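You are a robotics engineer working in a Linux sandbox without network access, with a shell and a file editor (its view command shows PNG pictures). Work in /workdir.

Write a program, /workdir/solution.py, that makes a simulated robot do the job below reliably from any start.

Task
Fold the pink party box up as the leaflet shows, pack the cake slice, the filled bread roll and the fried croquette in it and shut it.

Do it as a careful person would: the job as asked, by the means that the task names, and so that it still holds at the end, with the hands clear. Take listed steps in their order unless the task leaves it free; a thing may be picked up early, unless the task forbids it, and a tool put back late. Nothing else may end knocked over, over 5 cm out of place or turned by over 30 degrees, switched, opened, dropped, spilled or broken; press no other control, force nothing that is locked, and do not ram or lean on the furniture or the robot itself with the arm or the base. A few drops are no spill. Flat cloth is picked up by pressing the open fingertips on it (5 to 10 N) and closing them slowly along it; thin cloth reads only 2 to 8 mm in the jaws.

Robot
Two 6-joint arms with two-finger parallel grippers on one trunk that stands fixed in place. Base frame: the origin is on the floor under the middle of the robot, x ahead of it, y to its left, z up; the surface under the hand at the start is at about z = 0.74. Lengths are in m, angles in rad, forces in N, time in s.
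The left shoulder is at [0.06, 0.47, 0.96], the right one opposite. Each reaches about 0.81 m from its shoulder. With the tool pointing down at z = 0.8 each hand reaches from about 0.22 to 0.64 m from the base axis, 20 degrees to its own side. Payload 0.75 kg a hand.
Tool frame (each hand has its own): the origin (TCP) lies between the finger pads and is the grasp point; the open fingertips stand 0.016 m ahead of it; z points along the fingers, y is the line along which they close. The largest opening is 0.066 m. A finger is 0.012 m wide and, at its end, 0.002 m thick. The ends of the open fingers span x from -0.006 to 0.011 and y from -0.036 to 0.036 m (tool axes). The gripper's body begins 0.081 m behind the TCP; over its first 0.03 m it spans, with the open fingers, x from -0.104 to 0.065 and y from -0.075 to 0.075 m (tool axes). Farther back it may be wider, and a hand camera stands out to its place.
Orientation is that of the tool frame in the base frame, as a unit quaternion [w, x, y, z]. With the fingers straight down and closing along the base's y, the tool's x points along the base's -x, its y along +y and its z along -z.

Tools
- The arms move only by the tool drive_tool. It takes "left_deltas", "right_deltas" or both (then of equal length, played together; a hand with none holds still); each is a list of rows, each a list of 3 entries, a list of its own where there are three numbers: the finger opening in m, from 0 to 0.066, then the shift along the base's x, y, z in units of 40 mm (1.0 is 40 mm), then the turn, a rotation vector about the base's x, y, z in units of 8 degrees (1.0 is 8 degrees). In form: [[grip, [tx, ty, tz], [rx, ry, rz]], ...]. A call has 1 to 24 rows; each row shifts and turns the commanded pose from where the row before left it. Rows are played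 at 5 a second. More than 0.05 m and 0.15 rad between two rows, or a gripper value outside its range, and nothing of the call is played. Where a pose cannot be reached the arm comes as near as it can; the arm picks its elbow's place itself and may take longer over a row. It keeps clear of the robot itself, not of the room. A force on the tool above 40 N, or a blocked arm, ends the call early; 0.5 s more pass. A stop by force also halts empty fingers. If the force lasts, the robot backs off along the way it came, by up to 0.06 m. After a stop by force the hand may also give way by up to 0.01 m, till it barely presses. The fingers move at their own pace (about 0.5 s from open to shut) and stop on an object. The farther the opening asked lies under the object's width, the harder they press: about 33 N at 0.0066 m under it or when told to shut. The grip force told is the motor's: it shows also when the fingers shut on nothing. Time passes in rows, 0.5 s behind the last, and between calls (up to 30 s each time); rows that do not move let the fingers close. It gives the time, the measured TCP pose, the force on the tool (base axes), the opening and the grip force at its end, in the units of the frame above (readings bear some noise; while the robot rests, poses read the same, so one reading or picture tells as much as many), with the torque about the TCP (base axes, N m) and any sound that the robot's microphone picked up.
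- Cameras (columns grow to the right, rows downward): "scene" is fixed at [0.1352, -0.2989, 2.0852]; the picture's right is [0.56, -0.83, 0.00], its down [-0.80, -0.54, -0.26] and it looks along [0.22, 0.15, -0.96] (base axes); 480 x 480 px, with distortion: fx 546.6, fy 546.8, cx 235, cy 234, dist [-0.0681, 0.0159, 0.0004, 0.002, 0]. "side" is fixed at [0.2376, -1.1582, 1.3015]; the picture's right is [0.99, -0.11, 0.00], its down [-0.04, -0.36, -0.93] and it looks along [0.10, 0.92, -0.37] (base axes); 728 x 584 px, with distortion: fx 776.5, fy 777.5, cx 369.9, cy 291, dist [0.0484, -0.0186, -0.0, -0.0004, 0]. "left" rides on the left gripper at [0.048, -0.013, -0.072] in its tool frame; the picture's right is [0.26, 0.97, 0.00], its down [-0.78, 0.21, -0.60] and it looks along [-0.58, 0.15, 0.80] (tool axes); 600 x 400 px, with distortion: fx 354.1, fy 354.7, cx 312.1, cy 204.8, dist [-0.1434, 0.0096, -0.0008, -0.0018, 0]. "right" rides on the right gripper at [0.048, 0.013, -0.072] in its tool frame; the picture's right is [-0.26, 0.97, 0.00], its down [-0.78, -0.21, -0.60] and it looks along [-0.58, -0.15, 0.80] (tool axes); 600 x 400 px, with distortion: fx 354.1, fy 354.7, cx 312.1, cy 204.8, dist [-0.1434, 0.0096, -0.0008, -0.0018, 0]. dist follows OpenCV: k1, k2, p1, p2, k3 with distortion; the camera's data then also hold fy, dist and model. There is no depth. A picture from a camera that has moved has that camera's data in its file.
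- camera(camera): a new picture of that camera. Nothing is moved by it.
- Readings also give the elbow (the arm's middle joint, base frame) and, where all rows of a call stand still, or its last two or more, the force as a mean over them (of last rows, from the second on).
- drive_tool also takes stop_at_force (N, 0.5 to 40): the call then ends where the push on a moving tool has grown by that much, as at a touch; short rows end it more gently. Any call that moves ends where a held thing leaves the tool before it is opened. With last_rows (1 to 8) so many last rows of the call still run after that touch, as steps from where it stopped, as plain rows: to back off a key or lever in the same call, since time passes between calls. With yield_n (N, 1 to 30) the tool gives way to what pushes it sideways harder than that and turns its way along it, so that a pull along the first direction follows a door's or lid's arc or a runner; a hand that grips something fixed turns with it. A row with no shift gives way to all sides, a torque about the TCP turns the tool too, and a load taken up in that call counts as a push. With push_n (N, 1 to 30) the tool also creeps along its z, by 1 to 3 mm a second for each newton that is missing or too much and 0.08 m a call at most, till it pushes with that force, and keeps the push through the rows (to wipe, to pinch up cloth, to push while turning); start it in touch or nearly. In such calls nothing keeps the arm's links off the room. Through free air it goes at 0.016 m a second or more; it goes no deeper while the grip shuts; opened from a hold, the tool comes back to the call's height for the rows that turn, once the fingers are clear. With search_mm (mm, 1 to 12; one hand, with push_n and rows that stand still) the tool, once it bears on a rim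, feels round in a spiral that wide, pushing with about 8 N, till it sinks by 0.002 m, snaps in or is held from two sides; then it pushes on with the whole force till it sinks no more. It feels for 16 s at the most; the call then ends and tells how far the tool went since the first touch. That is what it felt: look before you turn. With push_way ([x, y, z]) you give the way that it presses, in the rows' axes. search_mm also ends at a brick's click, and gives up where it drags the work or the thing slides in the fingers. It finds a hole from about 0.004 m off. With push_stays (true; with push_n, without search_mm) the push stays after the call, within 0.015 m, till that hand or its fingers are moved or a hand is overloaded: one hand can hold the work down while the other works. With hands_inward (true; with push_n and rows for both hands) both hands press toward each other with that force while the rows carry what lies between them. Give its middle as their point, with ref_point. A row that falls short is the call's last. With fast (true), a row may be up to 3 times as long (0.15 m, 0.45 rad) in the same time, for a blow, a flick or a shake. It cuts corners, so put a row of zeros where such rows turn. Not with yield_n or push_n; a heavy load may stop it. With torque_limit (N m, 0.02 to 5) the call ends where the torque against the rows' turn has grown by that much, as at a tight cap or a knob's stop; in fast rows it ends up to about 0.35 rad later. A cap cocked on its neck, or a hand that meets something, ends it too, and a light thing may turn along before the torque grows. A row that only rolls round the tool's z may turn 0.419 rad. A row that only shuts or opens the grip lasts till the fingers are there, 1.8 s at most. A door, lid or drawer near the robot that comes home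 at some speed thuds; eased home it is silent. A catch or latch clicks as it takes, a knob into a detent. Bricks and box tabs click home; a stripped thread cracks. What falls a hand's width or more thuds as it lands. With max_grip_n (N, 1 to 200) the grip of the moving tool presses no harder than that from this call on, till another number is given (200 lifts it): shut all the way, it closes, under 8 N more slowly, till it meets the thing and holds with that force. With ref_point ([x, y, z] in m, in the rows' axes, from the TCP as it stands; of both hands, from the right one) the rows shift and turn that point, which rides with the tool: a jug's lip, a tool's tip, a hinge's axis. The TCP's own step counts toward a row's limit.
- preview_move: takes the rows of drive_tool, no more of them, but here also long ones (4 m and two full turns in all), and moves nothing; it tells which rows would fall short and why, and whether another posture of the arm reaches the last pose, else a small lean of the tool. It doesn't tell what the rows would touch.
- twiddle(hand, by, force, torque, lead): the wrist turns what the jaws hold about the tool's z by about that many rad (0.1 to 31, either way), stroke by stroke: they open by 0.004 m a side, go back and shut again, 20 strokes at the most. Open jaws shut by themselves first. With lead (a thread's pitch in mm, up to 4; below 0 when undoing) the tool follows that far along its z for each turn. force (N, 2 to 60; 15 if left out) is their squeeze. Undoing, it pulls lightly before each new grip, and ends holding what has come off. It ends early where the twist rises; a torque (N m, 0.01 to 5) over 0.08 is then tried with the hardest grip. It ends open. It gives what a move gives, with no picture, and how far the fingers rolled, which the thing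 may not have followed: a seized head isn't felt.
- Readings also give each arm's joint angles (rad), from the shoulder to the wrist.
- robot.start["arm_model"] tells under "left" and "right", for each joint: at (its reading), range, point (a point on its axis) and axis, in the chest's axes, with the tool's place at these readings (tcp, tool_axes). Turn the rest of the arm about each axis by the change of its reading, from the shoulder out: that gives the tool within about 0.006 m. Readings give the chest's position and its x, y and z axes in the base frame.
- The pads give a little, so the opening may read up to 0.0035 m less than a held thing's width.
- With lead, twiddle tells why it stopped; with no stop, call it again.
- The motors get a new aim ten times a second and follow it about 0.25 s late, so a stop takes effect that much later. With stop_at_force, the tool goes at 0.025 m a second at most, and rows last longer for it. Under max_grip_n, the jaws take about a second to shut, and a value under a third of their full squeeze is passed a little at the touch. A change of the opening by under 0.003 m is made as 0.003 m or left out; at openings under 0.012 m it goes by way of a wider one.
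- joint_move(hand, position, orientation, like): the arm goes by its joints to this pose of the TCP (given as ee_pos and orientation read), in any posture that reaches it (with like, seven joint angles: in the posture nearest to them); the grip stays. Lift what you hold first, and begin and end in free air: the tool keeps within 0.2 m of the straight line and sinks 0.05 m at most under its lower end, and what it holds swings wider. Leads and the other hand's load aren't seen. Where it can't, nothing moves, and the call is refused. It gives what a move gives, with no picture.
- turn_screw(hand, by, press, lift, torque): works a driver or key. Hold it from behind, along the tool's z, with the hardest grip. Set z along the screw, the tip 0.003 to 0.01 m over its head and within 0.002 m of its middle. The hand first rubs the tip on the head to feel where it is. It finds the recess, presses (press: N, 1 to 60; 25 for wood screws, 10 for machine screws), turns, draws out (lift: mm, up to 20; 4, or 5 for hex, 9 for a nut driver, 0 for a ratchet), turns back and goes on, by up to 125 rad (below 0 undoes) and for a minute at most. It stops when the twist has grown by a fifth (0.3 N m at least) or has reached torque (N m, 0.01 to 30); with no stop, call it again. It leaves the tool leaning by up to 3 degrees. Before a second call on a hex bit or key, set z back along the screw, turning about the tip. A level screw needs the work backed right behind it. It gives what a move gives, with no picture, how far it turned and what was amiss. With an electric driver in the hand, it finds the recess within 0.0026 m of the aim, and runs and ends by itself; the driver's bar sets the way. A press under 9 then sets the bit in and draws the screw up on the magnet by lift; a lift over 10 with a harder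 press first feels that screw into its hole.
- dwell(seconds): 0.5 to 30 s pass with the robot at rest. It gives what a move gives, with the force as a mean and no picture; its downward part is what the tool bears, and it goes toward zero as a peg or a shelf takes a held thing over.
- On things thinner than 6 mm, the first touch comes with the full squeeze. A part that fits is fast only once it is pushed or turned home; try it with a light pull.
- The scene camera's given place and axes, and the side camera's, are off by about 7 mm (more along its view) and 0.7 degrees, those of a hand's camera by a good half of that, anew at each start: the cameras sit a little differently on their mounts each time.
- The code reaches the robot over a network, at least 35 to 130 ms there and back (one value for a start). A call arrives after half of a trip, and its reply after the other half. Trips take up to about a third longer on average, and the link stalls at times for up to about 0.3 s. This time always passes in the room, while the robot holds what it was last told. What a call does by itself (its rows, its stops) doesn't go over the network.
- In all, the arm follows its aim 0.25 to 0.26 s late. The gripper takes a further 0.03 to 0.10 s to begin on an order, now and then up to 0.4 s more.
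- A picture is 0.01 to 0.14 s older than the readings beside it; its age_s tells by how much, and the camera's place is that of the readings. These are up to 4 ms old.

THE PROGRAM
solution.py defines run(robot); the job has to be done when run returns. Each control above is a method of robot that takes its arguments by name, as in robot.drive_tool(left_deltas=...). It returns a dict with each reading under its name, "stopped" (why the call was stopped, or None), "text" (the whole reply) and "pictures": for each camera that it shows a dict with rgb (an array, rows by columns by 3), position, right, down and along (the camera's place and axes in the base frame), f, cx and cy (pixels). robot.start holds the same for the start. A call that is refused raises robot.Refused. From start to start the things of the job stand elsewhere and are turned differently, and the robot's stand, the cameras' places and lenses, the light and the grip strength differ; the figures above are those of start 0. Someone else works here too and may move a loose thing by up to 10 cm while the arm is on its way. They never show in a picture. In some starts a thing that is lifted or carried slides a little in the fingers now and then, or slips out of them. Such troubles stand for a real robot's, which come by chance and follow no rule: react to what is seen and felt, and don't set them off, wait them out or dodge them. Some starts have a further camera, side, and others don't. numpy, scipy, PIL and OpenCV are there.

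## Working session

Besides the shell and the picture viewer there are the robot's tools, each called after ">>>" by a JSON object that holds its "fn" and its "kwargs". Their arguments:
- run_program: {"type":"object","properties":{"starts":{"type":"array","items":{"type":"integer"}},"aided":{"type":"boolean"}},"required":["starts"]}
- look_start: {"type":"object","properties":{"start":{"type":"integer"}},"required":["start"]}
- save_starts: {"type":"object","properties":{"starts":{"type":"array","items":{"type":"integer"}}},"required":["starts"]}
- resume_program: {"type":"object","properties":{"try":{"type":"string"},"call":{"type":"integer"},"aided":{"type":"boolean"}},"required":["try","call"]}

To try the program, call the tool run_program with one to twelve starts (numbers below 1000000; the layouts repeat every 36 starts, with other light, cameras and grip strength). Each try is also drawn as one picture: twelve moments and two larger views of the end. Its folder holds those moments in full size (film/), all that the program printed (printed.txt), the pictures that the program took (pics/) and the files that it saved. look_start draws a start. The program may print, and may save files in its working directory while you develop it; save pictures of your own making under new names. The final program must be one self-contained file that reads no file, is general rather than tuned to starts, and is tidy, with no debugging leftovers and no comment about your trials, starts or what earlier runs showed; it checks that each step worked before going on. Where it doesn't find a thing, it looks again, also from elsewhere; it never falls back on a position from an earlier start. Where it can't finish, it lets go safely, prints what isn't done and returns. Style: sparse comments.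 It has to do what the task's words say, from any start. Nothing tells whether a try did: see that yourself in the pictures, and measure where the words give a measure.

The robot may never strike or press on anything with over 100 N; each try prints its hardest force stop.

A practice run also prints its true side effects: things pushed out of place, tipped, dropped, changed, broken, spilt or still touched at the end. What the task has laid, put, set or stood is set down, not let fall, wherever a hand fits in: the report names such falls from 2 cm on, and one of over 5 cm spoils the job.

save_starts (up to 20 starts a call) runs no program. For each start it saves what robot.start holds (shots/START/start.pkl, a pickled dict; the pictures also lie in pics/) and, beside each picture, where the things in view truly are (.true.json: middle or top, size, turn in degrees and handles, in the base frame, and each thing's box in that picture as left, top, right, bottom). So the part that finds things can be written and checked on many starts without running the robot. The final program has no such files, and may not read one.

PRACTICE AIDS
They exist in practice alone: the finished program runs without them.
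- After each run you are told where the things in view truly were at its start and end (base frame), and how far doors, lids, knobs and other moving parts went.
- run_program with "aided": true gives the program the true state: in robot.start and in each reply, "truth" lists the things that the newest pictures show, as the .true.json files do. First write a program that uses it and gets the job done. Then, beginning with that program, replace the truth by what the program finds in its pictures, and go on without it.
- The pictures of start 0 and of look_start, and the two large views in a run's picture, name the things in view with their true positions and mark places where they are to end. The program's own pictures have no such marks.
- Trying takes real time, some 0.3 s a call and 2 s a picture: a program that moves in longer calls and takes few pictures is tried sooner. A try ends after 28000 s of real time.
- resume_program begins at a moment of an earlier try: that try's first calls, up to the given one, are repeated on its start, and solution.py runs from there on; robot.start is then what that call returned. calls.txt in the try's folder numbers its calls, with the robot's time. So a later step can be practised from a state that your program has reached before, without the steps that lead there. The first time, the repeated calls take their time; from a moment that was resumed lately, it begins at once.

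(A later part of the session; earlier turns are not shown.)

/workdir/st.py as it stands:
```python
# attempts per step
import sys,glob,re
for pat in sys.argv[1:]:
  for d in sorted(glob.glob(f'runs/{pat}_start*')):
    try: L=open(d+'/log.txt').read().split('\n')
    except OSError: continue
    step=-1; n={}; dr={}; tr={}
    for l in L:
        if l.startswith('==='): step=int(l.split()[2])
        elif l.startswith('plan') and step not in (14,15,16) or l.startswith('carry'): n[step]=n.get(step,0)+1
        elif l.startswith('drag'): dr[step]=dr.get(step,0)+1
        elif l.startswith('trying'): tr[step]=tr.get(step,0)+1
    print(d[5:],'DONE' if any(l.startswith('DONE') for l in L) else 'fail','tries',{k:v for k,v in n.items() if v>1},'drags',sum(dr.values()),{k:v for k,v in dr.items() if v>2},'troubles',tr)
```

>>> {"fn": "run_program", "kwargs": {"starts": [9,8,10,11,12,14,15,16], "aided": true}}

```text
start 9: the program ran to its end; ended at 1107 s after 479 calls; force stops 0; side effects: none; picture: runs/075_start9/film.png
truly, at the start (base frame, m): pink party box middle [0.465, 0.232, 0.741], turned 18.0 degrees; cake slice middle [0.613, -0.191, 0.754], turned 37.0 degrees; pink party box inside top [0.464, 0.234, 0.743], turned 18.0 degrees; filled bread roll middle [0.304, -0.179, 0.754], turned -117.0 degrees; fried croquette middle [0.613, -0.079, 0.75], turned 140.0 degrees; pink party box left side middle [0.36, 0.198, 0.741], turned to -0.0 degrees (shut 90.0, open 0.0); pink party box left front ear middle [0.388, 0.11, 0.741], turned to -0.0 degrees (shut 90.0, open 0.0); pink party box left back ear middle [0.331, 0.287, 0.741], turned to 0.0 degrees (shut 90.0, open 0.0); pink party box front wall middle [0.494, 0.141, 0.741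], turned to -0.0 degrees (shut 90.0, open 0.0); pink party box wall top middle [0.504, 0.11, 0.741], turned to -0.0 degrees (shut 90.0, open 0.0); pink party box back wall middle [0.436, 0.323, 0.741], turned to -0.0 degrees (shut 90.0, open 0.0); pink party box inner wall middle [0.514, 0.08, 0.741], turned to -0.0 degrees (shut 90.0, open 0.0); pink party box right side middle [0.57, 0.266, 0.741], turned to -0.0 degrees (shut 90.0, open 0.0); pink party box left lid wing middle [0.313, 0.382, 0.741], turned to 0.0 degrees (shut 90.0, open 0.0); pink party box right front ear middle [0.598, 0.178, 0.741], turned to -0.0 degrees (shut 90.0, open 0.0); pink party box lid middle [0.408, 0.41, 0.741], turned to -0.0 degrees (shut 90.0, open 0.0)
truly, at the end (base frame, m): pink party box middle [0.389, 0.007, 0.741], turned -1.0 degrees; cake slice middle [0.414, -0.003, 0.757], turned -1.0 degrees; pink party box inside top [0.389, 0.008, 0.743], turned -1.0 degrees; filled bread roll middle [0.349, 0.009, 0.757], turned -106.0 degrees; fried croquette middle [0.394, 0.046, 0.753], turned -179.0 degrees; pink party box wall top middle [0.387, -0.057, 0.799], turned to 93.4 degrees (shut 90.0, open 0.0); pink party box left front ear middle [0.336, -0.055, 0.77], turned to 89.6 degrees (shut 90.0, open 0.0); pink party box front wall middle [0.387, -0.06, 0.771], turned to 89.5 degrees (shut 90.0, open 0.0); pink party box inner wall middle [0.387, -0.053, 0.77], turned to 85.9 degrees (shut 90.0, open 0.0); pink party box lid flap middle [0.388, -0.048, 0.768], turned to 84.7 degrees (shut 90.0, open 0.0); pink party box left side middle [0.308, 0.009, 0.771], turned to 91.2 degrees (shut 90.0, open 0.0); pink party box left lid wing middle [0.312, 0.014, 0.775],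 turned to 90.5 degrees (shut 90.0, open 0.0); pink party box right front ear middle [0.439, -0.058, 0.77], turned to 89.6 degrees (shut 90.0, open 0.0); pink party box lid middle [0.389, 0.014, 0.796], turned to 95.0 degrees (shut 90.0, open 0.0); pink party box left back ear middle [0.339, 0.071, 0.77], turned to 89.7 degrees (shut 90.0, open 0.0); pink party box back wall middle [0.39, 0.074, 0.771], turned to 88.0 degrees (shut 90.0, open 0.0)
truly, parts that move: pink party box left side turns from 90 (shut) to 0 (open) degrees: -0 at the start, -0 to 160.7 on the way, 91.2 at the end; pink party box left front ear turns from 90 (shut) to 0 (open) degrees: -0 at the start, -77 to 156.7 on the way, 89.6 at the end; pink party box left back ear turns from 90 (shut) to 0 (open) degrees: 0 at the start, -76.9 to 169.1 on the way, 89.7 at the end; pink party box front wall turns from 90 (shut) to 0 (open) degrees: -0 at the start, -0 to 90.5 on the way, 89.5 at the end; pink party box wall top turns from 90 (shut) to 0 (open) degrees: -0 at the start, -0 to 96.7 on the way, 93.4 at the end; pink party box back wall turns from 90 (shut) to 0 (open) degrees: -0 at the start, -0.6 to 90.5 on the way, 88 at the end; pink party box inner wall turns from 90 (shut) to 0 (open) degrees: -0 at the start, -0 to 110.9 on the way, 85.9 at the end; pink party box right side turns from 90 (shut) to 0 (open) degrees: -0 at the start, -0 to 160.8 on the way, 90.7 at the end
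17 DONE at call 479 cpu 238

start 8: the program ran to its end; ended at 1202 s after 537 calls; force stops 0; side effects: none; picture: runs/075_start8/film.png
truly, at the start (base frame, m): pink party box middle [0.377, 0.191, 0.741], turned -33.0 degrees; cake slice middle [0.581, -0.144, 0.754], turned 110.0 degrees; pink party box inside top [0.378, 0.193, 0.743], turned -33.0 degrees; filled bread roll middle [0.367, -0.286, 0.754], turned -119.0 degrees; fried croquette middle [0.469, -0.195, 0.75], turned -98.0 degrees; pink party box front wall middle [0.325, 0.111, 0.741], turned to -0.0 degrees (shut 90.0, open 0.0); pink party box right side middle [0.47, 0.131, 0.741], turned to -0.0 degrees (shut 90.0, open 0.0); pink party box wall top middle [0.307, 0.084, 0.741], turned to -0.0 degrees (shut 90.0, open 0.0); pink party box right front ear middle [0.419, 0.053, 0.741], turned to -0.0 degrees (shut 90.0, open 0.0); pink party box back wall middle [0.429, 0.272, 0.741], turned to -0.0 degrees (shut 90.0, open 0.0); pink party box inner wall middle [0.29, 0.057, 0.741], turned to -0.0 degrees (shut 90.0, open 0.0); pink party box left side middle [0.284, 0.251, 0.741], turned to -0.0 degrees (shut 90.0, open 0.0); pink party box right back ear middle [0.52, 0.209, 0.741], turned to 0.0 degrees (shut 90.0, open 0.0); pink party box left front ear middle [0.234, 0.174, 0.741], turned to -0.0 degrees (shut 90.0, open 0.0); pink party box left back ear middle [0.335, 0.329, 0.741], turned to 0.0 degrees (shut 90.0, open 0.0); pink party box lid middle [0.478, 0.348, 0.741], turned to -0.0 degrees (shut 90.0, open 0.0)
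truly, at the end (base frame, m): pink party box middle [0.383, 0.009, 0.741], turned 0.0 degrees; cake slice middle [0.414, 0.002, 0.757], turned -1.0 degrees; pink party box inside top [0.383, 0.01, 0.743], turned 0.0 degrees; filled bread roll middle [0.345, 0.005, 0.757], turned -120.0 degrees; fried croquette middle [0.388, 0.047, 0.753], turned 180.0 degrees; pink party box wall top middle [0.383, -0.055, 0.8], turned to 81.4 degrees (shut 90.0, open 0.0); pink party box left front ear middle [0.331, -0.054, 0.77], turned to 89.6 degrees (shut 90.0, open 0.0); pink party box front wall middle [0.383, -0.058, 0.771], turned to 89.6 degrees (shut 90.0, open 0.0); pink party box inner wall middle [0.383, -0.051, 0.772], turned to 97.8 degrees (shut 90.0, open 0.0); pink party box lid flap middle [0.383, -0.047, 0.769], turned to 84.8 degrees (shut 90.0, open 0.0); pink party box left side middle [0.302, 0.009, 0.771], turned to 90.3 degrees (shut 90.0, open 0.0); pink party box left lid wing middle [0.307, 0.014, 0.775], turned to 92.5 degrees (shut 90.0, open 0.0); pink party box right front ear middle [0.435, -0.055, 0.77], turned to 89.6 degrees (shut 90.0, open 0.0); pink party box lid middle [0.383, 0.016, 0.796], turned to 95.0 degrees (shut 90.0, open 0.0); pink party box left back ear middle [0.332, 0.072, 0.77], turned to 89.9 degrees (shut 90.0, open 0.0); pink party box back wall middle [0.384, 0.076, 0.771], turned to 88.0 degrees (shut 90.0, open 0.0)
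truly, parts that move: pink party box front wall turns from 90 (shut) to 0 (open) degrees: -0 at the start, -0.1 to 90.5 on the way, 89.6 at the end; pink party box right side turns from 90 (shut) to 0 (open) degrees: -0 at the start, -0 to 160.4 on the way, 90.2 at the end; pink party box wall top turns from 90 (shut) to 0 (open) degrees: -0 at the start, -0.4 to 96.8 on the way, 81.4 at the end; pink party box right front ear turns from 90 (shut) to 0 (open) degrees: -0 at the start, -75.9 to 152.5 on the way, 89.6 at the end; pink party box back wall turns from 90 (shut) to 0 (open) degrees: -0 at the start, -0.4 to 90.5 on the way, 88 at the end; pink party box inner wall turns from 90 (shut) to 0 (open) degrees: -0 at the start, -0.2 to 109.8 on the way, 97.8 at the end; pink party box left side turns from 90 (shut) to 0 (open) degrees: -0 at the start, -0 to 160.9 on the way, 90.3 at the end; pink party box right back ear turns from 90 (shut) to 0 (open) degrees: 0 at the start, -75.8 to 171.5 on the way, 89.5 at the end
17 DONE at call 537 cpu 264

start 10: the program ran to its end; ended at 1131 s after 506 calls; force stops 0; side effects: none; picture: runs/075_start10/film.png
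truly, at the start (base frame, m): pink party box middle [0.509, 0.27, 0.741], turned -27.0 degrees; cake slice middle [0.323, -0.122, 0.754], turned -94.0 degrees; pink party box inside top [0.51, 0.272, 0.743], turned -27.0 degrees; filled bread roll middle [0.503, -0.162, 0.754], turned -5.0 degrees; fried croquette middle [0.549, -0.072, 0.75], turned 54.0 degrees; pink party box left front ear middle [0.369, 0.237, 0.741], turned to -0.0 degrees (shut 90.0, open 0.0); pink party box left side middle [0.41, 0.32, 0.741], turned to -0.0 degrees (shut 90.0, open 0.0); pink party box front wall middle [0.466, 0.185, 0.741], turned to -0.0 degrees (shut 90.0, open 0.0); pink party box wall top middle [0.452, 0.156, 0.741], turned to -0.0 degrees (shut 90.0, open 0.0); pink party box inner wall middle [0.438, 0.127, 0.741], turned to -0.0 degrees (shut 90.0, open 0.0); pink party box left back ear middle [0.452, 0.403, 0.741], turned to 0.0 degrees (shut 90.0, open 0.0); pink party box back wall middle [0.552, 0.356, 0.741], turned to -0.0 degrees (shut 90.0, open 0.0); pink party box right front ear middle [0.567, 0.138, 0.741], turned to -0.0 degrees (shut 90.0, open 0.0); pink party box right side middle [0.608, 0.221, 0.741], turned to -0.0 degrees (shut 90.0, open 0.0); pink party box left lid wing middle [0.506, 0.484, 0.741], turned to 0.0 degrees (shut 90.0, open 0.0); pink party box right back ear middle [0.649, 0.304, 0.741], turned to 0.0 degrees (shut 90.0, open 0.0)
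truly, at the end (base frame, m): pink party box middle [0.387, 0.006, 0.741], turned -2.0 degrees; cake slice middle [0.415, -0.001, 0.757], turned 179.0 degrees; pink party box inside top [0.387, 0.007, 0.743], turned -2.0 degrees; filled bread roll middle [0.345, 0.006, 0.757], turned -14.0 degrees; fried croquette middle [0.391, 0.043, 0.753], turned 180.0 degrees; pink party box wall top middle [0.385, -0.058, 0.799], turned to 92.8 degrees (shut 90.0, open 0.0); pink party box left front ear middle [0.333, -0.056, 0.77], turned to 89.6 degrees (shut 90.0, open 0.0); pink party box front wall middle [0.385, -0.061, 0.771], turned to 89.5 degrees (shut 90.0, open 0.0); pink party box inner wall middle [0.385, -0.054, 0.771], turned to 86.5 degrees (shut 90.0, open 0.0); pink party box lid flap middle [0.385, -0.049, 0.768], turned to 84.7 degrees (shut 90.0, open 0.0); pink party box left side middle [0.305, 0.008, 0.771], turned to 90.1 degrees (shut 90.0, open 0.0); pink party box left lid wing middle [0.31, 0.013, 0.775], turned to 91.8 degrees (shut 90.0, open 0.0); pink party box right front ear middle [0.436, -0.059, 0.77], turned to 89.6 degrees (shut 90.0, open 0.0); pink party box lid middle [0.387, 0.013, 0.796], turned to 95.0 degrees (shut 90.0, open 0.0); pink party box left back ear middle [0.336, 0.071, 0.77], turned to 89.5 degrees (shut 90.0, open 0.0); pink party box back wall middle [0.389, 0.073, 0.771], turned to 88.0 degrees (shut 90.0, open 0.0)
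truly, parts that move: pink party box left front ear turns from 90 (shut) to 0 (open) degrees: -0 at the start, -78.7 to 156.1 on the way, 89.6 at the end; pink party box left side turns from 90 (shut) to 0 (open) degrees: -0 at the start, -0 to 161.2 on the way, 90.1 at the end; pink party box front wall turns from 90 (shut) to 0 (open) degrees: -0 at the start, -0 to 90.5 on the way, 89.5 at the end; pink party box wall top turns from 90 (shut) to 0 (open) degrees: -0 at the start, -0.3 to 96.7 on the way, 92.8 at the end; pink party box inner wall turns from 90 (shut) to 0 (open) degrees: -0 at the start, -0 to 107.9 on the way, 86.5 at the end; pink party box left back ear turns from 90 (shut) to 0 (open) degrees: 0 at the start, -78.6 to 168.2 on the way, 89.5 at the end; pink party box back wall turns from 90 (shut) to 0 (open) degrees: -0 at the start, -0.4 to 90.6 on the way, 88 at the end; pink party box right front ear turns from 90 (shut) to 0 (open) degrees: -0 at the start, -77.8 to 154.6 on the way, 89.6 at the end
17 DONE at call 506 cpu 240

start 11: the program ran to its end; ended at 1259 s after 548 calls; force stops 0; side effects: cajita croquette broken; picture: runs/075_start11/film.png
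truly, at the start (base frame, m): pink party box middle [0.364, 0.063, 0.741], turned 30.0 degrees; cake slice middle [0.473, -0.237, 0.754], turned -56.0 degrees; pink party box inside top [0.363, 0.065, 0.743], turned 30.0 degrees; filled bread roll middle [0.383, -0.184, 0.754], turned -20.0 degrees; fried croquette middle [0.287, -0.167, 0.75], turned 98.0 degrees; pink party box left side middle [0.268, 0.008, 0.741], turned to -0.0 degrees (shut 90.0, open 0.0); pink party box left back ear middle [0.222, 0.089, 0.741], turned to 0.0 degrees (shut 90.0, open 0.0); pink party box back wall middle [0.316, 0.146, 0.741], turned to -0.0 degrees (shut 90.0, open 0.0); pink party box left front ear middle [0.314, -0.072, 0.741], turned to -0.0 degrees (shut 90.0, open 0.0); pink party box left lid wing middle [0.184, 0.178, 0.741], turned to 0.0 degrees (shut 90.0, open 0.0); pink party box inner wall middle [0.443, -0.076, 0.741], turned to -0.0 degrees (shut 90.0, open 0.0); pink party box front wall middle [0.411, -0.02, 0.741], turned to -0.0 degrees (shut 90.0, open 0.0); pink party box lid middle [0.271, 0.225, 0.741], turned to -0.0 degrees (shut 90.0, open 0.0); pink party box wall top middle [0.427, -0.048, 0.741], turned to -0.0 degrees (shut 90.0, open 0.0); pink party box right side middle [0.46, 0.118, 0.741], turned to -0.0 degrees (shut 90.0, open 0.0); pink party box right back ear middle [0.414, 0.198, 0.741], turned to 0.0 degrees (shut 90.0, open 0.0)
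truly, at the end (base frame, m): pink party box middle [0.388, 0.003, 0.741], turned -2.0 degrees; cake slice middle [0.411, -0.002, 0.757], turned -3.0 degrees; pink party box inside top [0.388, 0.005, 0.743], turned -2.0 degrees; filled bread roll middle [0.346, 0.003, 0.757], turned -18.0 degrees; fried croquette middle [0.392, 0.044, 0.752], turned 175.0 degrees; pink party box wall top middle [0.386, -0.06, 0.799], turned to 93.9 degrees (shut 90.0, open 0.0); pink party box left front ear middle [0.334, -0.058, 0.77], turned to 89.6 degrees (shut 90.0, open 0.0); pink party box front wall middle [0.385, -0.064, 0.771], turned to 89.5 degrees (shut 90.0, open 0.0); pink party box inner wall middle [0.386, -0.056, 0.77], turned to 85.4 degrees (shut 90.0, open 0.0); pink party box lid flap middle [0.386, -0.052, 0.77], turned to 85.3 degrees (shut 90.0, open 0.0); pink party box left side middle [0.307, 0.006, 0.771], turned to 90.1 degrees (shut 90.0, open 0.0); pink party box left lid wing middle [0.312, 0.011, 0.775], turned to 91.9 degrees (shut 90.0, open 0.0); pink party box right front ear middle [0.437, -0.062, 0.77], turned to 89.6 degrees (shut 90.0, open 0.0); pink party box lid middle [0.388, 0.01, 0.797], turned to 94.5 degrees (shut 90.0, open 0.0); pink party box left back ear middle [0.339, 0.069, 0.77], turned to 89.5 degrees (shut 90.0, open 0.0); pink party box back wall middle [0.391, 0.071, 0.771], turned to 88.0 degrees (shut 90.0, open 0.0)
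truly, parts that move: pink party box left side turns from 90 (shut) to 0 (open) degrees: -0 at the start, -0 to 161.2 on the way, 90.1 at the end; pink party box left back ear turns from 90 (shut) to 0 (open) degrees: 0 at the start, -78.6 to 168.7 on the way, 89.5 at the end; pink party box back wall turns from 90 (shut) to 0 (open) degrees: -0 at the start, -0.3 to 90.5 on the way, 88 at the end; pink party box left front ear turns from 90 (shut) to 0 (open) degrees: -0 at the start, -78.7 to 158.2 on the way, 89.6 at the end; pink party box left lid wing turns from 90 (shut) to 0 (open) degrees: 0 at the start, 0 to 172 on the way, 91.9 at the end; pink party box inner wall turns from 90 (shut) to 0 (open) degrees: -0 at the start, -0 to 110.3 on the way, 85.4 at the end; pink party box front wall turns from 90 (shut) to 0 (open) degrees: -0 at the start, -0.1 to 90.5 on the way, 89.5 at the end; pink party box lid turns from 90 (shut) to 0 (open) degrees: -0 at the start, -0.3 to 94.5 on the way, 94.5 at the end
1 trying again: the croquette is not held well
1 trying again: the croquette is not held well
17 DONE at call 548 cpu 242

start 12: the program ran to its end; ended at 1144 s after 499 calls; force stops 0; side effects: none; picture: runs/075_start12/film.png
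truly, at the start (base frame, m): pink party box middle [0.329, 0.137, 0.741], turned -19.0 degrees; cake slice middle [0.303, -0.178, 0.754], turned 148.0 degrees; pink party box inside top [0.33, 0.138, 0.743], turned -19.0 degrees; filled bread roll middle [0.547, -0.056, 0.754], turned -67.0 degrees; fried croquette middle [0.478, -0.228, 0.75], turned 40.0 degrees; pink party box right side middle [0.434, 0.101, 0.741], turned to -0.0 degrees (shut 90.0, open 0.0); pink party box right back ear middle [0.464, 0.189, 0.741], turned to 0.0 degrees (shut 90.0, open 0.0); pink party box back wall middle [0.36, 0.227, 0.741], turned to -0.0 degrees (shut 90.0, open 0.0); pink party box right front ear middle [0.404, 0.013, 0.741], turned to -0.0 degrees (shut 90.0, open 0.0); pink party box front wall middle [0.298, 0.046, 0.741], turned to -0.0 degrees (shut 90.0, open 0.0); pink party box wall top middle [0.288, 0.015, 0.741], turned to -0.0 degrees (shut 90.0, open 0.0); pink party box left side middle [0.225, 0.172, 0.741], turned to -0.0 degrees (shut 90.0, open 0.0); pink party box right lid wing middle [0.484, 0.284, 0.741], turned to 0.0 degrees (shut 90.0, open 0.0); pink party box lid middle [0.389, 0.313, 0.741], turned to -0.0 degrees (shut 90.0, open 0.0); pink party box inner wall middle [0.278, -0.015, 0.741], turned to -0.0 degrees (shut 90.0, open 0.0); pink party box left back ear middle [0.255, 0.26, 0.741], turned to 0.0 degrees (shut 90.0, open 0.0)
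truly, at the end (base frame, m): pink party box middle [0.389, 0.008, 0.741], turned -1.0 degrees; cake slice middle [0.426, 0.007, 0.757], turned 178.0 degrees; pink party box inside top [0.389, 0.01, 0.743], turned -1.0 degrees; filled bread roll middle [0.352, 0.013, 0.757], turned 43.0 degrees; fried croquette middle [0.393, 0.05, 0.753], turned 0.0 degrees; pink party box wall top middle [0.388, -0.055, 0.8], turned to 84.0 degrees (shut 90.0, open 0.0); pink party box left front ear middle [0.336, -0.054, 0.77], turned to 89.6 degrees (shut 90.0, open 0.0); pink party box front wall middle [0.388, -0.059, 0.771], turned to 89.5 degrees (shut 90.0, open 0.0); pink party box inner wall middle [0.388, -0.052, 0.772], turned to 95.3 degrees (shut 90.0, open 0.0); pink party box lid flap middle [0.388, -0.047, 0.768], turned to 84.8 degrees (shut 90.0, open 0.0); pink party box left side middle [0.308, 0.009, 0.771], turned to 90.1 degrees (shut 90.0, open 0.0); pink party box left lid wing middle [0.312, 0.014, 0.775], turned to 91.1 degrees (shut 90.0, open 0.0); pink party box right front ear middle [0.44, -0.056, 0.77], turned to 89.6 degrees (shut 90.0, open 0.0); pink party box lid middle [0.389, 0.015, 0.796], turned to 95.0 degrees (shut 90.0, open 0.0); pink party box left back ear middle [0.338, 0.072, 0.77], turned to 89.5 degrees (shut 90.0, open 0.0); pink party box back wall middle [0.39, 0.076, 0.771], turned to 88.0 degrees (shut 90.0, open 0.0)
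truly, parts that move: pink party box right side turns from 90 (shut) to 0 (open) degrees: -0 at the start, -0 to 160.8 on the way, 90.6 at the end; pink party box right back ear turns from 90 (shut) to 0 (open) degrees: 0 at the start, -77.4 to 170.6 on the way, 89.5 at the end; pink party box back wall turns from 90 (shut) to 0 (open) degrees: -0 at the start, -0.2 to 90.5 on the way, 88 at the end; pink party box right front ear turns from 90 (shut) to 0 (open) degrees: -0 at the start, -77.4 to 156.2 on the way, 89.6 at the end; pink party box front wall turns from 90 (shut) to 0 (open) degrees: -0 at the start, -0.1 to 90.5 on the way, 89.5 at the end; pink party box wall top turns from 90 (shut) to 0 (open) degrees: -0 at the start, -0 to 96.8 on the way, 84 at the end; pink party box left side turns from 90 (shut) to 0 (open) degrees: -0 at the start, -0 to 160.8 on the way, 90.1 at the end; pink party box right lid wing turns from 90 (shut) to 0 (open) degrees: 0 at the start, 0 to 172 on the way, 100.1 at the end
17 DONE at call 499 cpu 251

start 14: the program ran to its end; ended at 1165 s after 505 calls; force stops 0; side effects: none; picture: runs/075_start14/film.png
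truly, at the start (base frame, m): pink party box middle [0.466, 0.001, 0.741], turned -12.0 degrees; cake slice middle [0.413, -0.314, 0.754], turned -78.0 degrees; pink party box inside top [0.466, 0.002, 0.743], turned -12.0 degrees; filled bread roll middle [0.321, -0.221, 0.754], turned 68.0 degrees; fried croquette middle [0.571, -0.281, 0.75], turned 63.0 degrees; pink party box left side middle [0.358, 0.024, 0.741], turned to -0.0 degrees (shut 90.0, open 0.0); pink party box left back ear middle [0.378, 0.115, 0.741], turned to 0.0 degrees (shut 90.0, open 0.0); pink party box left front ear middle [0.338, -0.066, 0.741], turned to -0.0 degrees (shut 90.0, open 0.0); pink party box back wall middle [0.486, 0.094, 0.741], turned to -0.0 degrees (shut 90.0, open 0.0); pink party box front wall middle [0.445, -0.093, 0.741], turned to -0.0 degrees (shut 90.0, open 0.0); pink party box left lid wing middle [0.411, 0.207, 0.741], turned to 0.0 degrees (shut 90.0, open 0.0); pink party box inner wall middle [0.431, -0.156, 0.741], turned to -0.0 degrees (shut 90.0, open 0.0); pink party box wall top middle [0.438, -0.125, 0.741], turned to -0.0 degrees (shut 90.0, open 0.0); pink party box lid middle [0.506, 0.182, 0.741], turned to -0.0 degrees (shut 90.0, open 0.0); pink party box right side middle [0.574, -0.023, 0.741], turned to -0.0 degrees (shut 90.0, open 0.0); pink party box right back ear middle [0.594, 0.067, 0.741], turned to 0.0 degrees (shut 90.0, open 0.0)
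truly, at the end (base frame, m): pink party box middle [0.39, 0.018, 0.741], turned 0.0 degrees; cake slice middle [0.421, 0.011, 0.757], turned 0.0 degrees; pink party box inside top [0.39, 0.02, 0.743], turned 0.0 degrees; filled bread roll middle [0.346, 0.014, 0.757], turned 75.0 degrees; fried croquette middle [0.394, 0.057, 0.753], turned 1.0 degrees; pink party box wall top middle [0.39, -0.046, 0.8], turned to 84.2 degrees (shut 90.0, open 0.0); pink party box left front ear middle [0.338, -0.046, 0.77], turned to 89.6 degrees (shut 90.0, open 0.0); pink party box front wall middle [0.39, -0.049, 0.771], turned to 89.5 degrees (shut 90.0, open 0.0); pink party box inner wall middle [0.39, -0.042, 0.772], turned to 95.1 degrees (shut 90.0, open 0.0); pink party box lid flap middle [0.39, -0.037, 0.769], turned to 84.8 degrees (shut 90.0, open 0.0); pink party box left side middle [0.308, 0.017, 0.771], turned to 90.1 degrees (shut 90.0, open 0.0); pink party box left lid wing middle [0.313, 0.022, 0.775], turned to 91.3 degrees (shut 90.0, open 0.0); pink party box right front ear middle [0.442, -0.045, 0.77], turned to 89.6 degrees (shut 90.0, open 0.0); pink party box lid middle [0.39, 0.025, 0.796], turned to 95.0 degrees (shut 90.0, open 0.0); pink party box left back ear middle [0.337, 0.081, 0.77], turned to 89.9 degrees (shut 90.0, open 0.0); pink party box back wall middle [0.389, 0.086, 0.771], turned to 88.0 degrees (shut 90.0, open 0.0)
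truly, parts that move: pink party box left side turns from 90 (shut) to 0 (open) degrees: -0 at the start, -0 to 160.9 on the way, 90.1 at the end; pink party box left back ear turns from 90 (shut) to 0 (open) degrees: 0 at the start, -77.6 to 168.5 on the way, 89.9 at the end; pink party box left front ear turns from 90 (shut) to 0 (open) degrees: -0 at the start, -77.6 to 151.8 on the way, 89.6 at the end; pink party box back wall turns from 90 (shut) to 0 (open) degrees: -0 at the start, -0.8 to 90.6 on the way, 88 at the end; pink party box front wall turns from 90 (shut) to 0 (open) degrees: -0 at the start, -0 to 90.5 on the way, 89.5 at the end; pink party box left lid wing turns from 90 (shut) to 0 (open) degrees: 0 at the start, 0 to 172 on the way, 91.3 at the end; pink party box inner wall turns from 90 (shut) to 0 (open) degrees: -0 at the start, -0 to 110.7 on the way, 95.1 at the end; pink party box wall top turns from 90 (shut) to 0 (open) degrees: -0 at the start, -0.1 to 96.8 on the way, 84.2 at the end
17 DONE at call 505 cpu 250

start 15: the program ran to its end; ended at 1324 s after 554 calls; force stops 0; side effects: none; picture: runs/075_start15/film.png
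truly, at the start (base frame, m): pink party box middle [0.326, 0.035, 0.741], turned 21.0 degrees; cake slice middle [0.519, -0.127, 0.754], turned -100.0 degrees; pink party box inside top [0.325, 0.037, 0.743], turned 21.0 degrees; filled bread roll middle [0.466, -0.207, 0.754], turned 17.0 degrees; fried croquette middle [0.306, -0.233, 0.75], turned -80.0 degrees; pink party box back wall middle [0.292, 0.125, 0.741], turned to -0.0 degrees (shut 90.0, open 0.0); pink party box right back ear middle [0.396, 0.161, 0.741], turned to 0.0 degrees (shut 90.0, open 0.0); pink party box right side middle [0.429, 0.075, 0.741], turned to -0.0 degrees (shut 90.0, open 0.0); pink party box inner wall middle [0.383, -0.114, 0.741], turned to -0.0 degrees (shut 90.0, open 0.0); pink party box lid middle [0.259, 0.209, 0.741], turned to -0.0 degrees (shut 90.0, open 0.0); pink party box front wall middle [0.36, -0.054, 0.741], turned to -0.0 degrees (shut 90.0, open 0.0); pink party box left back ear middle [0.19, 0.082, 0.741], turned to 0.0 degrees (shut 90.0, open 0.0); pink party box left side middle [0.223, -0.005, 0.741], turned to -0.0 degrees (shut 90.0, open 0.0); pink party box right lid wing middle [0.35, 0.247, 0.741], turned to 0.0 degrees (shut 90.0, open 0.0); pink party box right front ear middle [0.462, -0.012, 0.741], turned to -0.0 degrees (shut 90.0, open 0.0); pink party box wall top middle [0.372, -0.085, 0.741], turned to -0.0 degrees (shut 90.0, open 0.0)
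truly, at the end (base frame, m): pink party box middle [0.388, 0.011, 0.741], turned 0.0 degrees; cake slice middle [0.417, 0.003, 0.757], turned -180.0 degrees; pink party box inside top [0.388, 0.013, 0.743], turned 0.0 degrees; filled bread roll middle [0.347, 0.008, 0.757], turned -16.0 degrees; fried croquette middle [0.39, 0.048, 0.753], turned 0.0 degrees; pink party box wall top middle [0.387, -0.053, 0.8], turned to 80.3 degrees (shut 90.0, open 0.0); pink party box left front ear middle [0.335, -0.052, 0.77], turned to 89.6 degrees (shut 90.0, open 0.0); pink party box front wall middle [0.387, -0.056, 0.771], turned to 89.6 degrees (shut 90.0, open 0.0); pink party box inner wall middle [0.387, -0.049, 0.772], turned to 98.9 degrees (shut 90.0, open 0.0); pink party box lid flap middle [0.387, -0.044, 0.768], turned to 84.8 degrees (shut 90.0, open 0.0); pink party box left side middle [0.306, 0.011, 0.771], turned to 90.3 degrees (shut 90.0, open 0.0); pink party box left lid wing middle [0.311, 0.016, 0.775], turned to 91.3 degrees (shut 90.0, open 0.0); pink party box lid middle [0.388, 0.018, 0.796], turned to 95.0 degrees (shut 90.0, open 0.0); pink party box right front ear middle [0.439, -0.053, 0.77], turned to 89.6 degrees (shut 90.0, open 0.0); pink party box left back ear middle [0.336, 0.074, 0.77], turned to 89.9 degrees (shut 90.0, open 0.0); pink party box back wall middle [0.388, 0.078, 0.771], turned to 88.0 degrees (shut 90.0, open 0.0)
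truly, parts that move: pink party box back wall turns from 90 (shut) to 0 (open) degrees: -0 at the start, -1 to 90.6 on the way, 88 at the end; pink party box right back ear turns from 90 (shut) to 0 (open) degrees: 0 at the start, -76.9 to 170 on the way, 89.5 at the end; pink party box right side turns from 90 (shut) to 0 (open) degrees: -0 at the start, -0 to 160.7 on the way, 90.8 at the end; pink party box inner wall turns from 90 (shut) to 0 (open) degrees: -0 at the start, -0.1 to 110.8 on the way, 98.9 at the end; pink party box lid turns from 90 (shut) to 0 (open) degrees: -0 at the start, -0.4 to 95 on the way, 95 at the end; pink party box front wall turns from 90 (shut) to 0 (open) degrees: -0 at the start, -0 to 90.5 on the way, 89.6 at the end; pink party box left back ear turns from 90 (shut) to 0 (open) degrees: 0 at the start, -78.2 to 169.1 on the way, 89.9 at the end; pink party box left side turns from 90 (shut) to 0 (open) degrees: -0 at the start, -0 to 161.1 on the way, 90.3 at the end
17 DONE at call 554 cpu 231

start 16: the program ran to its end; ended at 1203 s after 517 calls; force stops 0; side effects: none; picture: runs/075_start16/film.png
truly, at the start (base frame, m): pink party box middle [0.331, 0.101, 0.741], turned -21.0 degrees; cake slice middle [0.385, -0.242, 0.754], turned 9.0 degrees; pink party box inside top [0.332, 0.103, 0.743], turned -21.0 degrees; filled bread roll middle [0.496, -0.093, 0.754], turned 84.0 degrees; fried croquette middle [0.525, -0.169, 0.75], turned -23.0 degrees; pink party box inner wall middle [0.274, -0.048, 0.741], turned to -0.0 degrees (shut 90.0, open 0.0); pink party box wall top middle [0.285, -0.019, 0.741], turned to -0.0 degrees (shut 90.0, open 0.0); pink party box right front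 ear middle [0.401, -0.025, 0.741], turned to -0.0 degrees (shut 90.0, open 0.0); pink party box back wall middle [0.365, 0.191, 0.741], turned to -0.0 degrees (shut 90.0, open 0.0); pink party box front wall middle [0.297, 0.012, 0.741], turned to -0.0 degrees (shut 90.0, open 0.0); pink party box right side middle [0.434, 0.062, 0.741], turned to -0.0 degrees (shut 90.0, open 0.0); pink party box left side middle [0.227, 0.141, 0.741], turned to -0.0 degrees (shut 90.0, open 0.0); pink party box right back ear middle [0.467, 0.149, 0.741], turned to 0.0 degrees (shut 90.0, open 0.0); pink party box left back ear middle [0.261, 0.227, 0.741], turned to 0.0 degrees (shut 90.0, open 0.0); pink party box left front ear middle [0.195, 0.054, 0.741], turned to -0.0 degrees (shut 90.0, open 0.0); pink party box lid middle [0.397, 0.275, 0.741], turned to -0.0 degrees (shut 90.0, open 0.0)
truly, at the end (base frame, m): pink party box middle [0.385, 0.001, 0.741], turned -2.0 degrees; cake slice middle [0.418, -0.007, 0.757], turned -3.0 degrees; pink party box inside top [0.385, 0.002, 0.743], turned -2.0 degrees; filled bread roll middle [0.346, 0.0, 0.757], turned 80.0 degrees; fried croquette middle [0.392, 0.039, 0.753], turned -1.0 degrees; pink party box wall top middle [0.383, -0.063, 0.8], turned to 80.0 degrees (shut 90.0, open 0.0); pink party box left front ear middle [0.331, -0.061, 0.77], turned to 89.6 degrees (shut 90.0, open 0.0); pink party box front wall middle [0.383, -0.066, 0.771], turned to 89.6 degrees (shut 90.0, open 0.0); pink party box inner wall middle [0.383, -0.059, 0.772], turned to 99.2 degrees (shut 90.0, open 0.0); pink party box lid flap middle [0.383, -0.055, 0.768], turned to 84.8 degrees (shut 90.0, open 0.0); pink party box left side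 middle [0.304, 0.003, 0.771], turned to 90.3 degrees (shut 90.0, open 0.0); pink party box left lid wing middle [0.309, 0.008, 0.775], turned to 91.1 degrees (shut 90.0, open 0.0); pink party box right front ear middle [0.434, -0.065, 0.77], turned to 89.6 degrees (shut 90.0, open 0.0); pink party box lid middle [0.385, 0.008, 0.796], turned to 95.0 degrees (shut 90.0, open 0.0); pink party box left back ear middle [0.335, 0.065, 0.77], turned to 89.9 degrees (shut 90.0, open 0.0); pink party box back wall middle [0.387, 0.068, 0.771], turned to 88.0 degrees (shut 90.0, open 0.0)
truly, parts that move: pink party box inner wall turns from 90 (shut) to 0 (open) degrees: -0 at the start, -0 to 106.8 on the way, 99.2 at the end; pink party box wall top turns from 90 (shut) to 0 (open) degrees: -0 at the start, -0 to 96.9 on the way, 80 at the end; pink party box right front ear turns from 90 (shut) to 0 (open) degrees: -0 at the start, -77.6 to 153.4 on the way, 89.6 at the end; pink party box back wall turns from 90 (shut) to 0 (open) degrees: -0 at the start, -0.7 to 90.5 on the way, 88 at the end; pink party box front wall turns from 90 (shut) to 0 (open) degrees: -0 at the start, -0 to 90.4 on the way, 89.6 at the end; pink party box right side turns from 90 (shut) to 0 (open) degrees: -0 at the start, -0 to 160.9 on the way, 91.3 at the end; pink party box left side turns from 90 (shut) to 0 (open) degrees: -0 at the start, -0 to 160.8 on the way, 90.3 at the end; pink party box right back ear turns from 90 (shut) to 0 (open) degrees: 0 at the start, -77.6 to 168.1 on the way, 89.5 at the end
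17 DONE at call 517 cpu 264
```

```bash
cd /workdir; python3 st.py 075; awk '/=== step 0/,/=== step 2/' runs/075_start11/log.txt | cut -c1-200 | grep -v "inspect\|calibrate\|survey"
```

```text
075_start10 DONE tries {1: 3, 2: 2, 8: 2} drags 7 {} troubles {}
075_start11 DONE tries {1: 5, 2: 2, 14: 2} drags 5 {} troubles {1: 2}
075_start12 DONE tries {1: 3, 2: 2} drags 6 {} troubles {}
075_start14 DONE tries {2: 2, 8: 2} drags 6 {} troubles {}
075_start15 DONE tries {1: 3, 2: 2, 8: 2} drags 7 {} troubles {}
075_start16 DONE tries {1: 3, 2: 2} drags 6 {} troubles {}
075_start8 DONE tries {1: 2, 2: 2, 8: 2, 12: 2} drags 7 {} troubles {}
075_start9 DONE tries {1: 3, 2: 2} drags 6 {} troubles {}
=== step 0 find the things from call 0 cpu 0
cal left mount [ 2.2 -1.4 -4.9]+-[0.8 1.1 1.1] dq [-0.2  0.   0.1 -1.3  1.7  1.7] right mount [ 2.8 -0.8 -0.8]+-[1.  1.  1.4] dq [ 0.  -0.  -0.3  2.  -0.7  1.2]
table 186.0 -544.0 foods cake [ 471. -230.] err [-2.5  6.5] 1 t0 croq [ 285. -161.] err [-2.1  5.7] -0 t0 brea [ 381. -178.] err [-2.2  5.9] 20 t0
=== step 1 clear the table from call 55 cpu 5
grasp cake [ 474. -231.] err [0.8 5.7] 1 t0
carry [ 480. -280.] m=29 r:29(j5) c=1 z=[0. 0.] b=[-0.6  0.8] 0
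  #59 carry r:e=[3 2 2] F=[1 0 2] g=63 |
  #60 carry r:e=[2 1 1] F=[2 0 2] g=63 |
  #61 shut r:e=[ 0  1 -1] F=[-4 -2  3] g=35 |
  #62 carry r:e=[ 2  1 -1] F=[ 6  3 -3] g=35 |
  #63 carry r:e=[1 0 1] F=[0 1 2] g=35 |
  #64 carry r:e=[-1 -1  0] F=[-1  0  2] g=35 |
  #65 open r:e=[-2 -2 -2] F=[-4 -2  1] g=49 |
  #66 carry r:e=[1 0 0] F=[-7 -3  0] g=66 |
carried cake [ 478. -281.] err [1.5 6.4] 1 t0 in box axes [ -73.3 -361.4]
grasp brea [ 384. -177.] err [1.2 6.8] 20 t0
carry [ 380. -280.] m=28 r:28(j7) c=0 z=[0. 0.] b=[ 1. -0.] 0
  #71 carry r:e=[0 0 0] F=[-5 -4  1] g=66 |
  #72 carry r:e=[1 0 0] F=[1 0 3] g=66 |
  #73 shut r:e=[-1 -2 -2] F=[ 0 -1  2] g=42 |
  #74 carry r:e=[ 0  1 -3] F=[ 4  3 -4] g=42 |
  #75 carry r:e=[ 0 -1  0] F=[1 1 2] g=42 |
  #76 carry r:e=[-1 -2  0] F=[-1  0  2] g=42 |
  #77 open r:e=[-1 -1  0] F=[-1 -1  2] g=58 |
  #78 carry r:e=[-1  0 -1] F=[ 6  3 -2] g=66 |
carried brea [ 379. -279.] err [2.6 7.1] 15 t0 in box axes [-158.9 -309.7]
grasp croq [ 288. -161.] err [1.  6.3] 0 t0
carry [ 280. -280.] m=17 r:17(platform) c=1 z=[0. 0.] b=[ 0.1 -1. ] 0
  #82 carry r:e=[1 0 1] F=[-3 -6  2] g=44 |
  #83 carry r:e=[ 0 -1  2] F=[1 1 2] g=44 |
  #84 shut r:e=[-2 -3 -1] F=[1 0 0] g=0 |
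trying again: the croquette is not held well
  #85 open r:e=[-2 -3 -1] F=[ 0 -2  2] g=22 |
  #86 let_go r:e=[0 0 0] F=[ 0 -1 -4] g=22 |
  #87 let_go r:e=[ 0  0 -1] F=[-1  0 -4] g=22 |
table 186.0 -544.0 foods cake [ 475. -280.] err [-2.4  6.9] 0 t0 croq [ 245. -129.] err [-2.   4.3] -0 t0 brea [ 375. -280.] err [-1.5  6.5] 15 t0
grasp croq [ 248. -127.] err [1.2 5.7] 1 t0
carry [ 260. -280.] m=18 r:18(platform) c=14 z=[-0.4  0.5] b=[ 0.5 -0.6] 0
  #99 carry r:e=[1 1 1] F=[-3 -3  2] g=48 |
  #100 carry r:e=[10  2 13] F=[ -2 -12  26] g=49 |
  #101 shut r:e=[ 6  6 12] F=[-1 -6 23] g=32 |
trying again: the croquette is not held well
  #102 open r:e=[5 4 1] F=[0 0 3] g=55 |
  #103 let_go r:e=[-1 -2 -3] F=[-1 -1 -4] g=55 |
  #104 let_go r:e=[ 1 -1 -2] F=[-1  0 -4] g=55 |
table 186.0 -544.0 foods cake [ 475. -280.] err [-2.  7.] 1 t0 croq [ 244. -106.] err [-2.2  4.4] -0 t0 brea [ 375. -280.] err [-1.   6.4] 15 t0
grasp croq [ 249. -106.] err [3.4 4.3] -0 t0
carry [ 260. -280.] m=21 r:21(platform) c=20 z=[-0.2 -0. ] b=[-1.  -0.1] 0
  #116 carry r:e=[3 1 1] F=[1 1 3] g=66 |
  #117 carry r:e=[0 0 1] F=[1 1 2] g=66 |
  #118 shut r:e=[0 0 0] F=[1 0 4] g=56 |
  #119 carry r:e=[ 0  1 -1] F=[ 3  3 -4] g=56 |
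  #120 carry r:e=[ 0 -1  0] F=[0 1 2] g=56 |
  #121 carry r:e=[0 0 1] F=[-2 -1  2] g=56 |
  #122 open r:e=[0 0 0] F=[-1 -1  3] g=65 |
  #123 carry r:e=[1 2 1] F=[-5 -2  1] g=65 |
carried croq [ 259. -279.] err [4.8 4.4] 1 t0 in box axes [-262.  -249.3]
=== step 2 fold up a side from call 124 cpu 16
```

```bash
cd /workdir; ls runs/075_start11/pics | grep png | awk -F_ '$1>75 && $1<125' | tr '\n' ' '; sed -n '78,104p' runs/075_start11/calls.txt | cut -c1-160; cat mont.py; ls runs/075_start11 runs/075_start11/film
```

```text
078_right.png 088_right.png 092_right.png 102_right.png 105_right.png 115_scene.png 116_left.png 117_right.png 120_scene.png 123_right.png 78 207.6 s drive_tool
79 207.7 s camera
80 213.5 s drive_tool
81 213.5 s camera
82 215.7 s drive_tool
83 217.2 s drive_tool
84 222.0 s drive_tool
85 223.6 s drive_tool
86 225.2 s drive_tool
87 226.1 s drive_tool
88 230.1 s drive_tool
89 233.9 s drive_tool
90 233.9 s camera
91 234.0 s camera
92 234.1 s camera
93 237.5 s drive_tool
94 240.7 s drive_tool
95 240.8 s camera
96 244.4 s drive_tool
97 247.4 s drive_tool
98 247.5 s camera
99 248.9 s drive_tool
100 250.5 s drive_tool
101 257.5 s drive_tool
102 259.1 s drive_tool
103 260.6 s drive_tool
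104 261.8 s drive_tool
import sys,glob,cv2,numpy as np,os
# usage: mont.py run cols scale name[:x0,y0,x1,y1] ...
run=sorted(glob.glob('runs/*'))[-1] if sys.argv[1]=='last' else (glob.glob(f'runs/{sys.argv[1]}_*') or glob.glob(f'runs/{sys.argv[1]}'))[0]
if os.path.exists("v/a.png"): os.remove("v/a.png")
cols=int(sys.argv[2]); W=int(sys.argv[3]); ims=[]
for a in sys.argv[4:]:
    n,_,c=a.partition(':')
    for f in sorted(glob.glob(f'{run}/pics/{n}.png') or glob.glob(f'{run}/{n}.png')):
        im=cv2.imread(f)
        if c: x0,y0,x1,y1=map(int,c.split(',')); im=im[y0:y1,x0:x1]
        im=cv2.resize(im,(W,int(W*im.shape[0]/im.shape[1])),interpolation=cv2.INTER_CUBIC if W>im.shape[1] else cv2.INTER_AREA)
        cv2.putText(im,os.path.basename(f)[:-4],(4,16),0,0.55,(0,255,255),2); ims.append(im)
rows=[]
for i in range(0,len(ims),cols):
    r=ims[i:i+cols]; H=max(x.shape[0] for x in r)
    r=[np.pad(x,((0,H-x.shape[0]),(0,0),(0,0))) for x in r]+[np.zeros((H,W,3),np.uint8)]*(cols-len(r))
    rows.append(np.hstack(r))
cv2.imwrite('v/a.png',np.vstack(rows))
runs/075_start11:
calls.txt
film
film.png
log.txt
looks.pkl
moves.pkl
pics
printed.txt
solution.py
state.pkl

runs/075_start11/film:
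00_0s.png
01_47s.png
02_136s.png
03_213s.png
04_311s.png
05_567s.png
06_633s.png
07_756s.png
08_851s.png
09_964s.png
10_1218s.png
11_1259s.png
```

```bash
cd /workdir; ls runs/075_start11/pics | grep png | awk -F_ '$1>123 && $1<150' | tr '\n' ' '; python3 mont.py 075_start11 3 440 105_right 120_scene:130,130,400,400 123_right 13[0-9]_scene:130,130,400,400 14[0-3]_right
```

```text
133_scene.png 134_left.png 135_right.png 138_scene.png 141_right.png 
```

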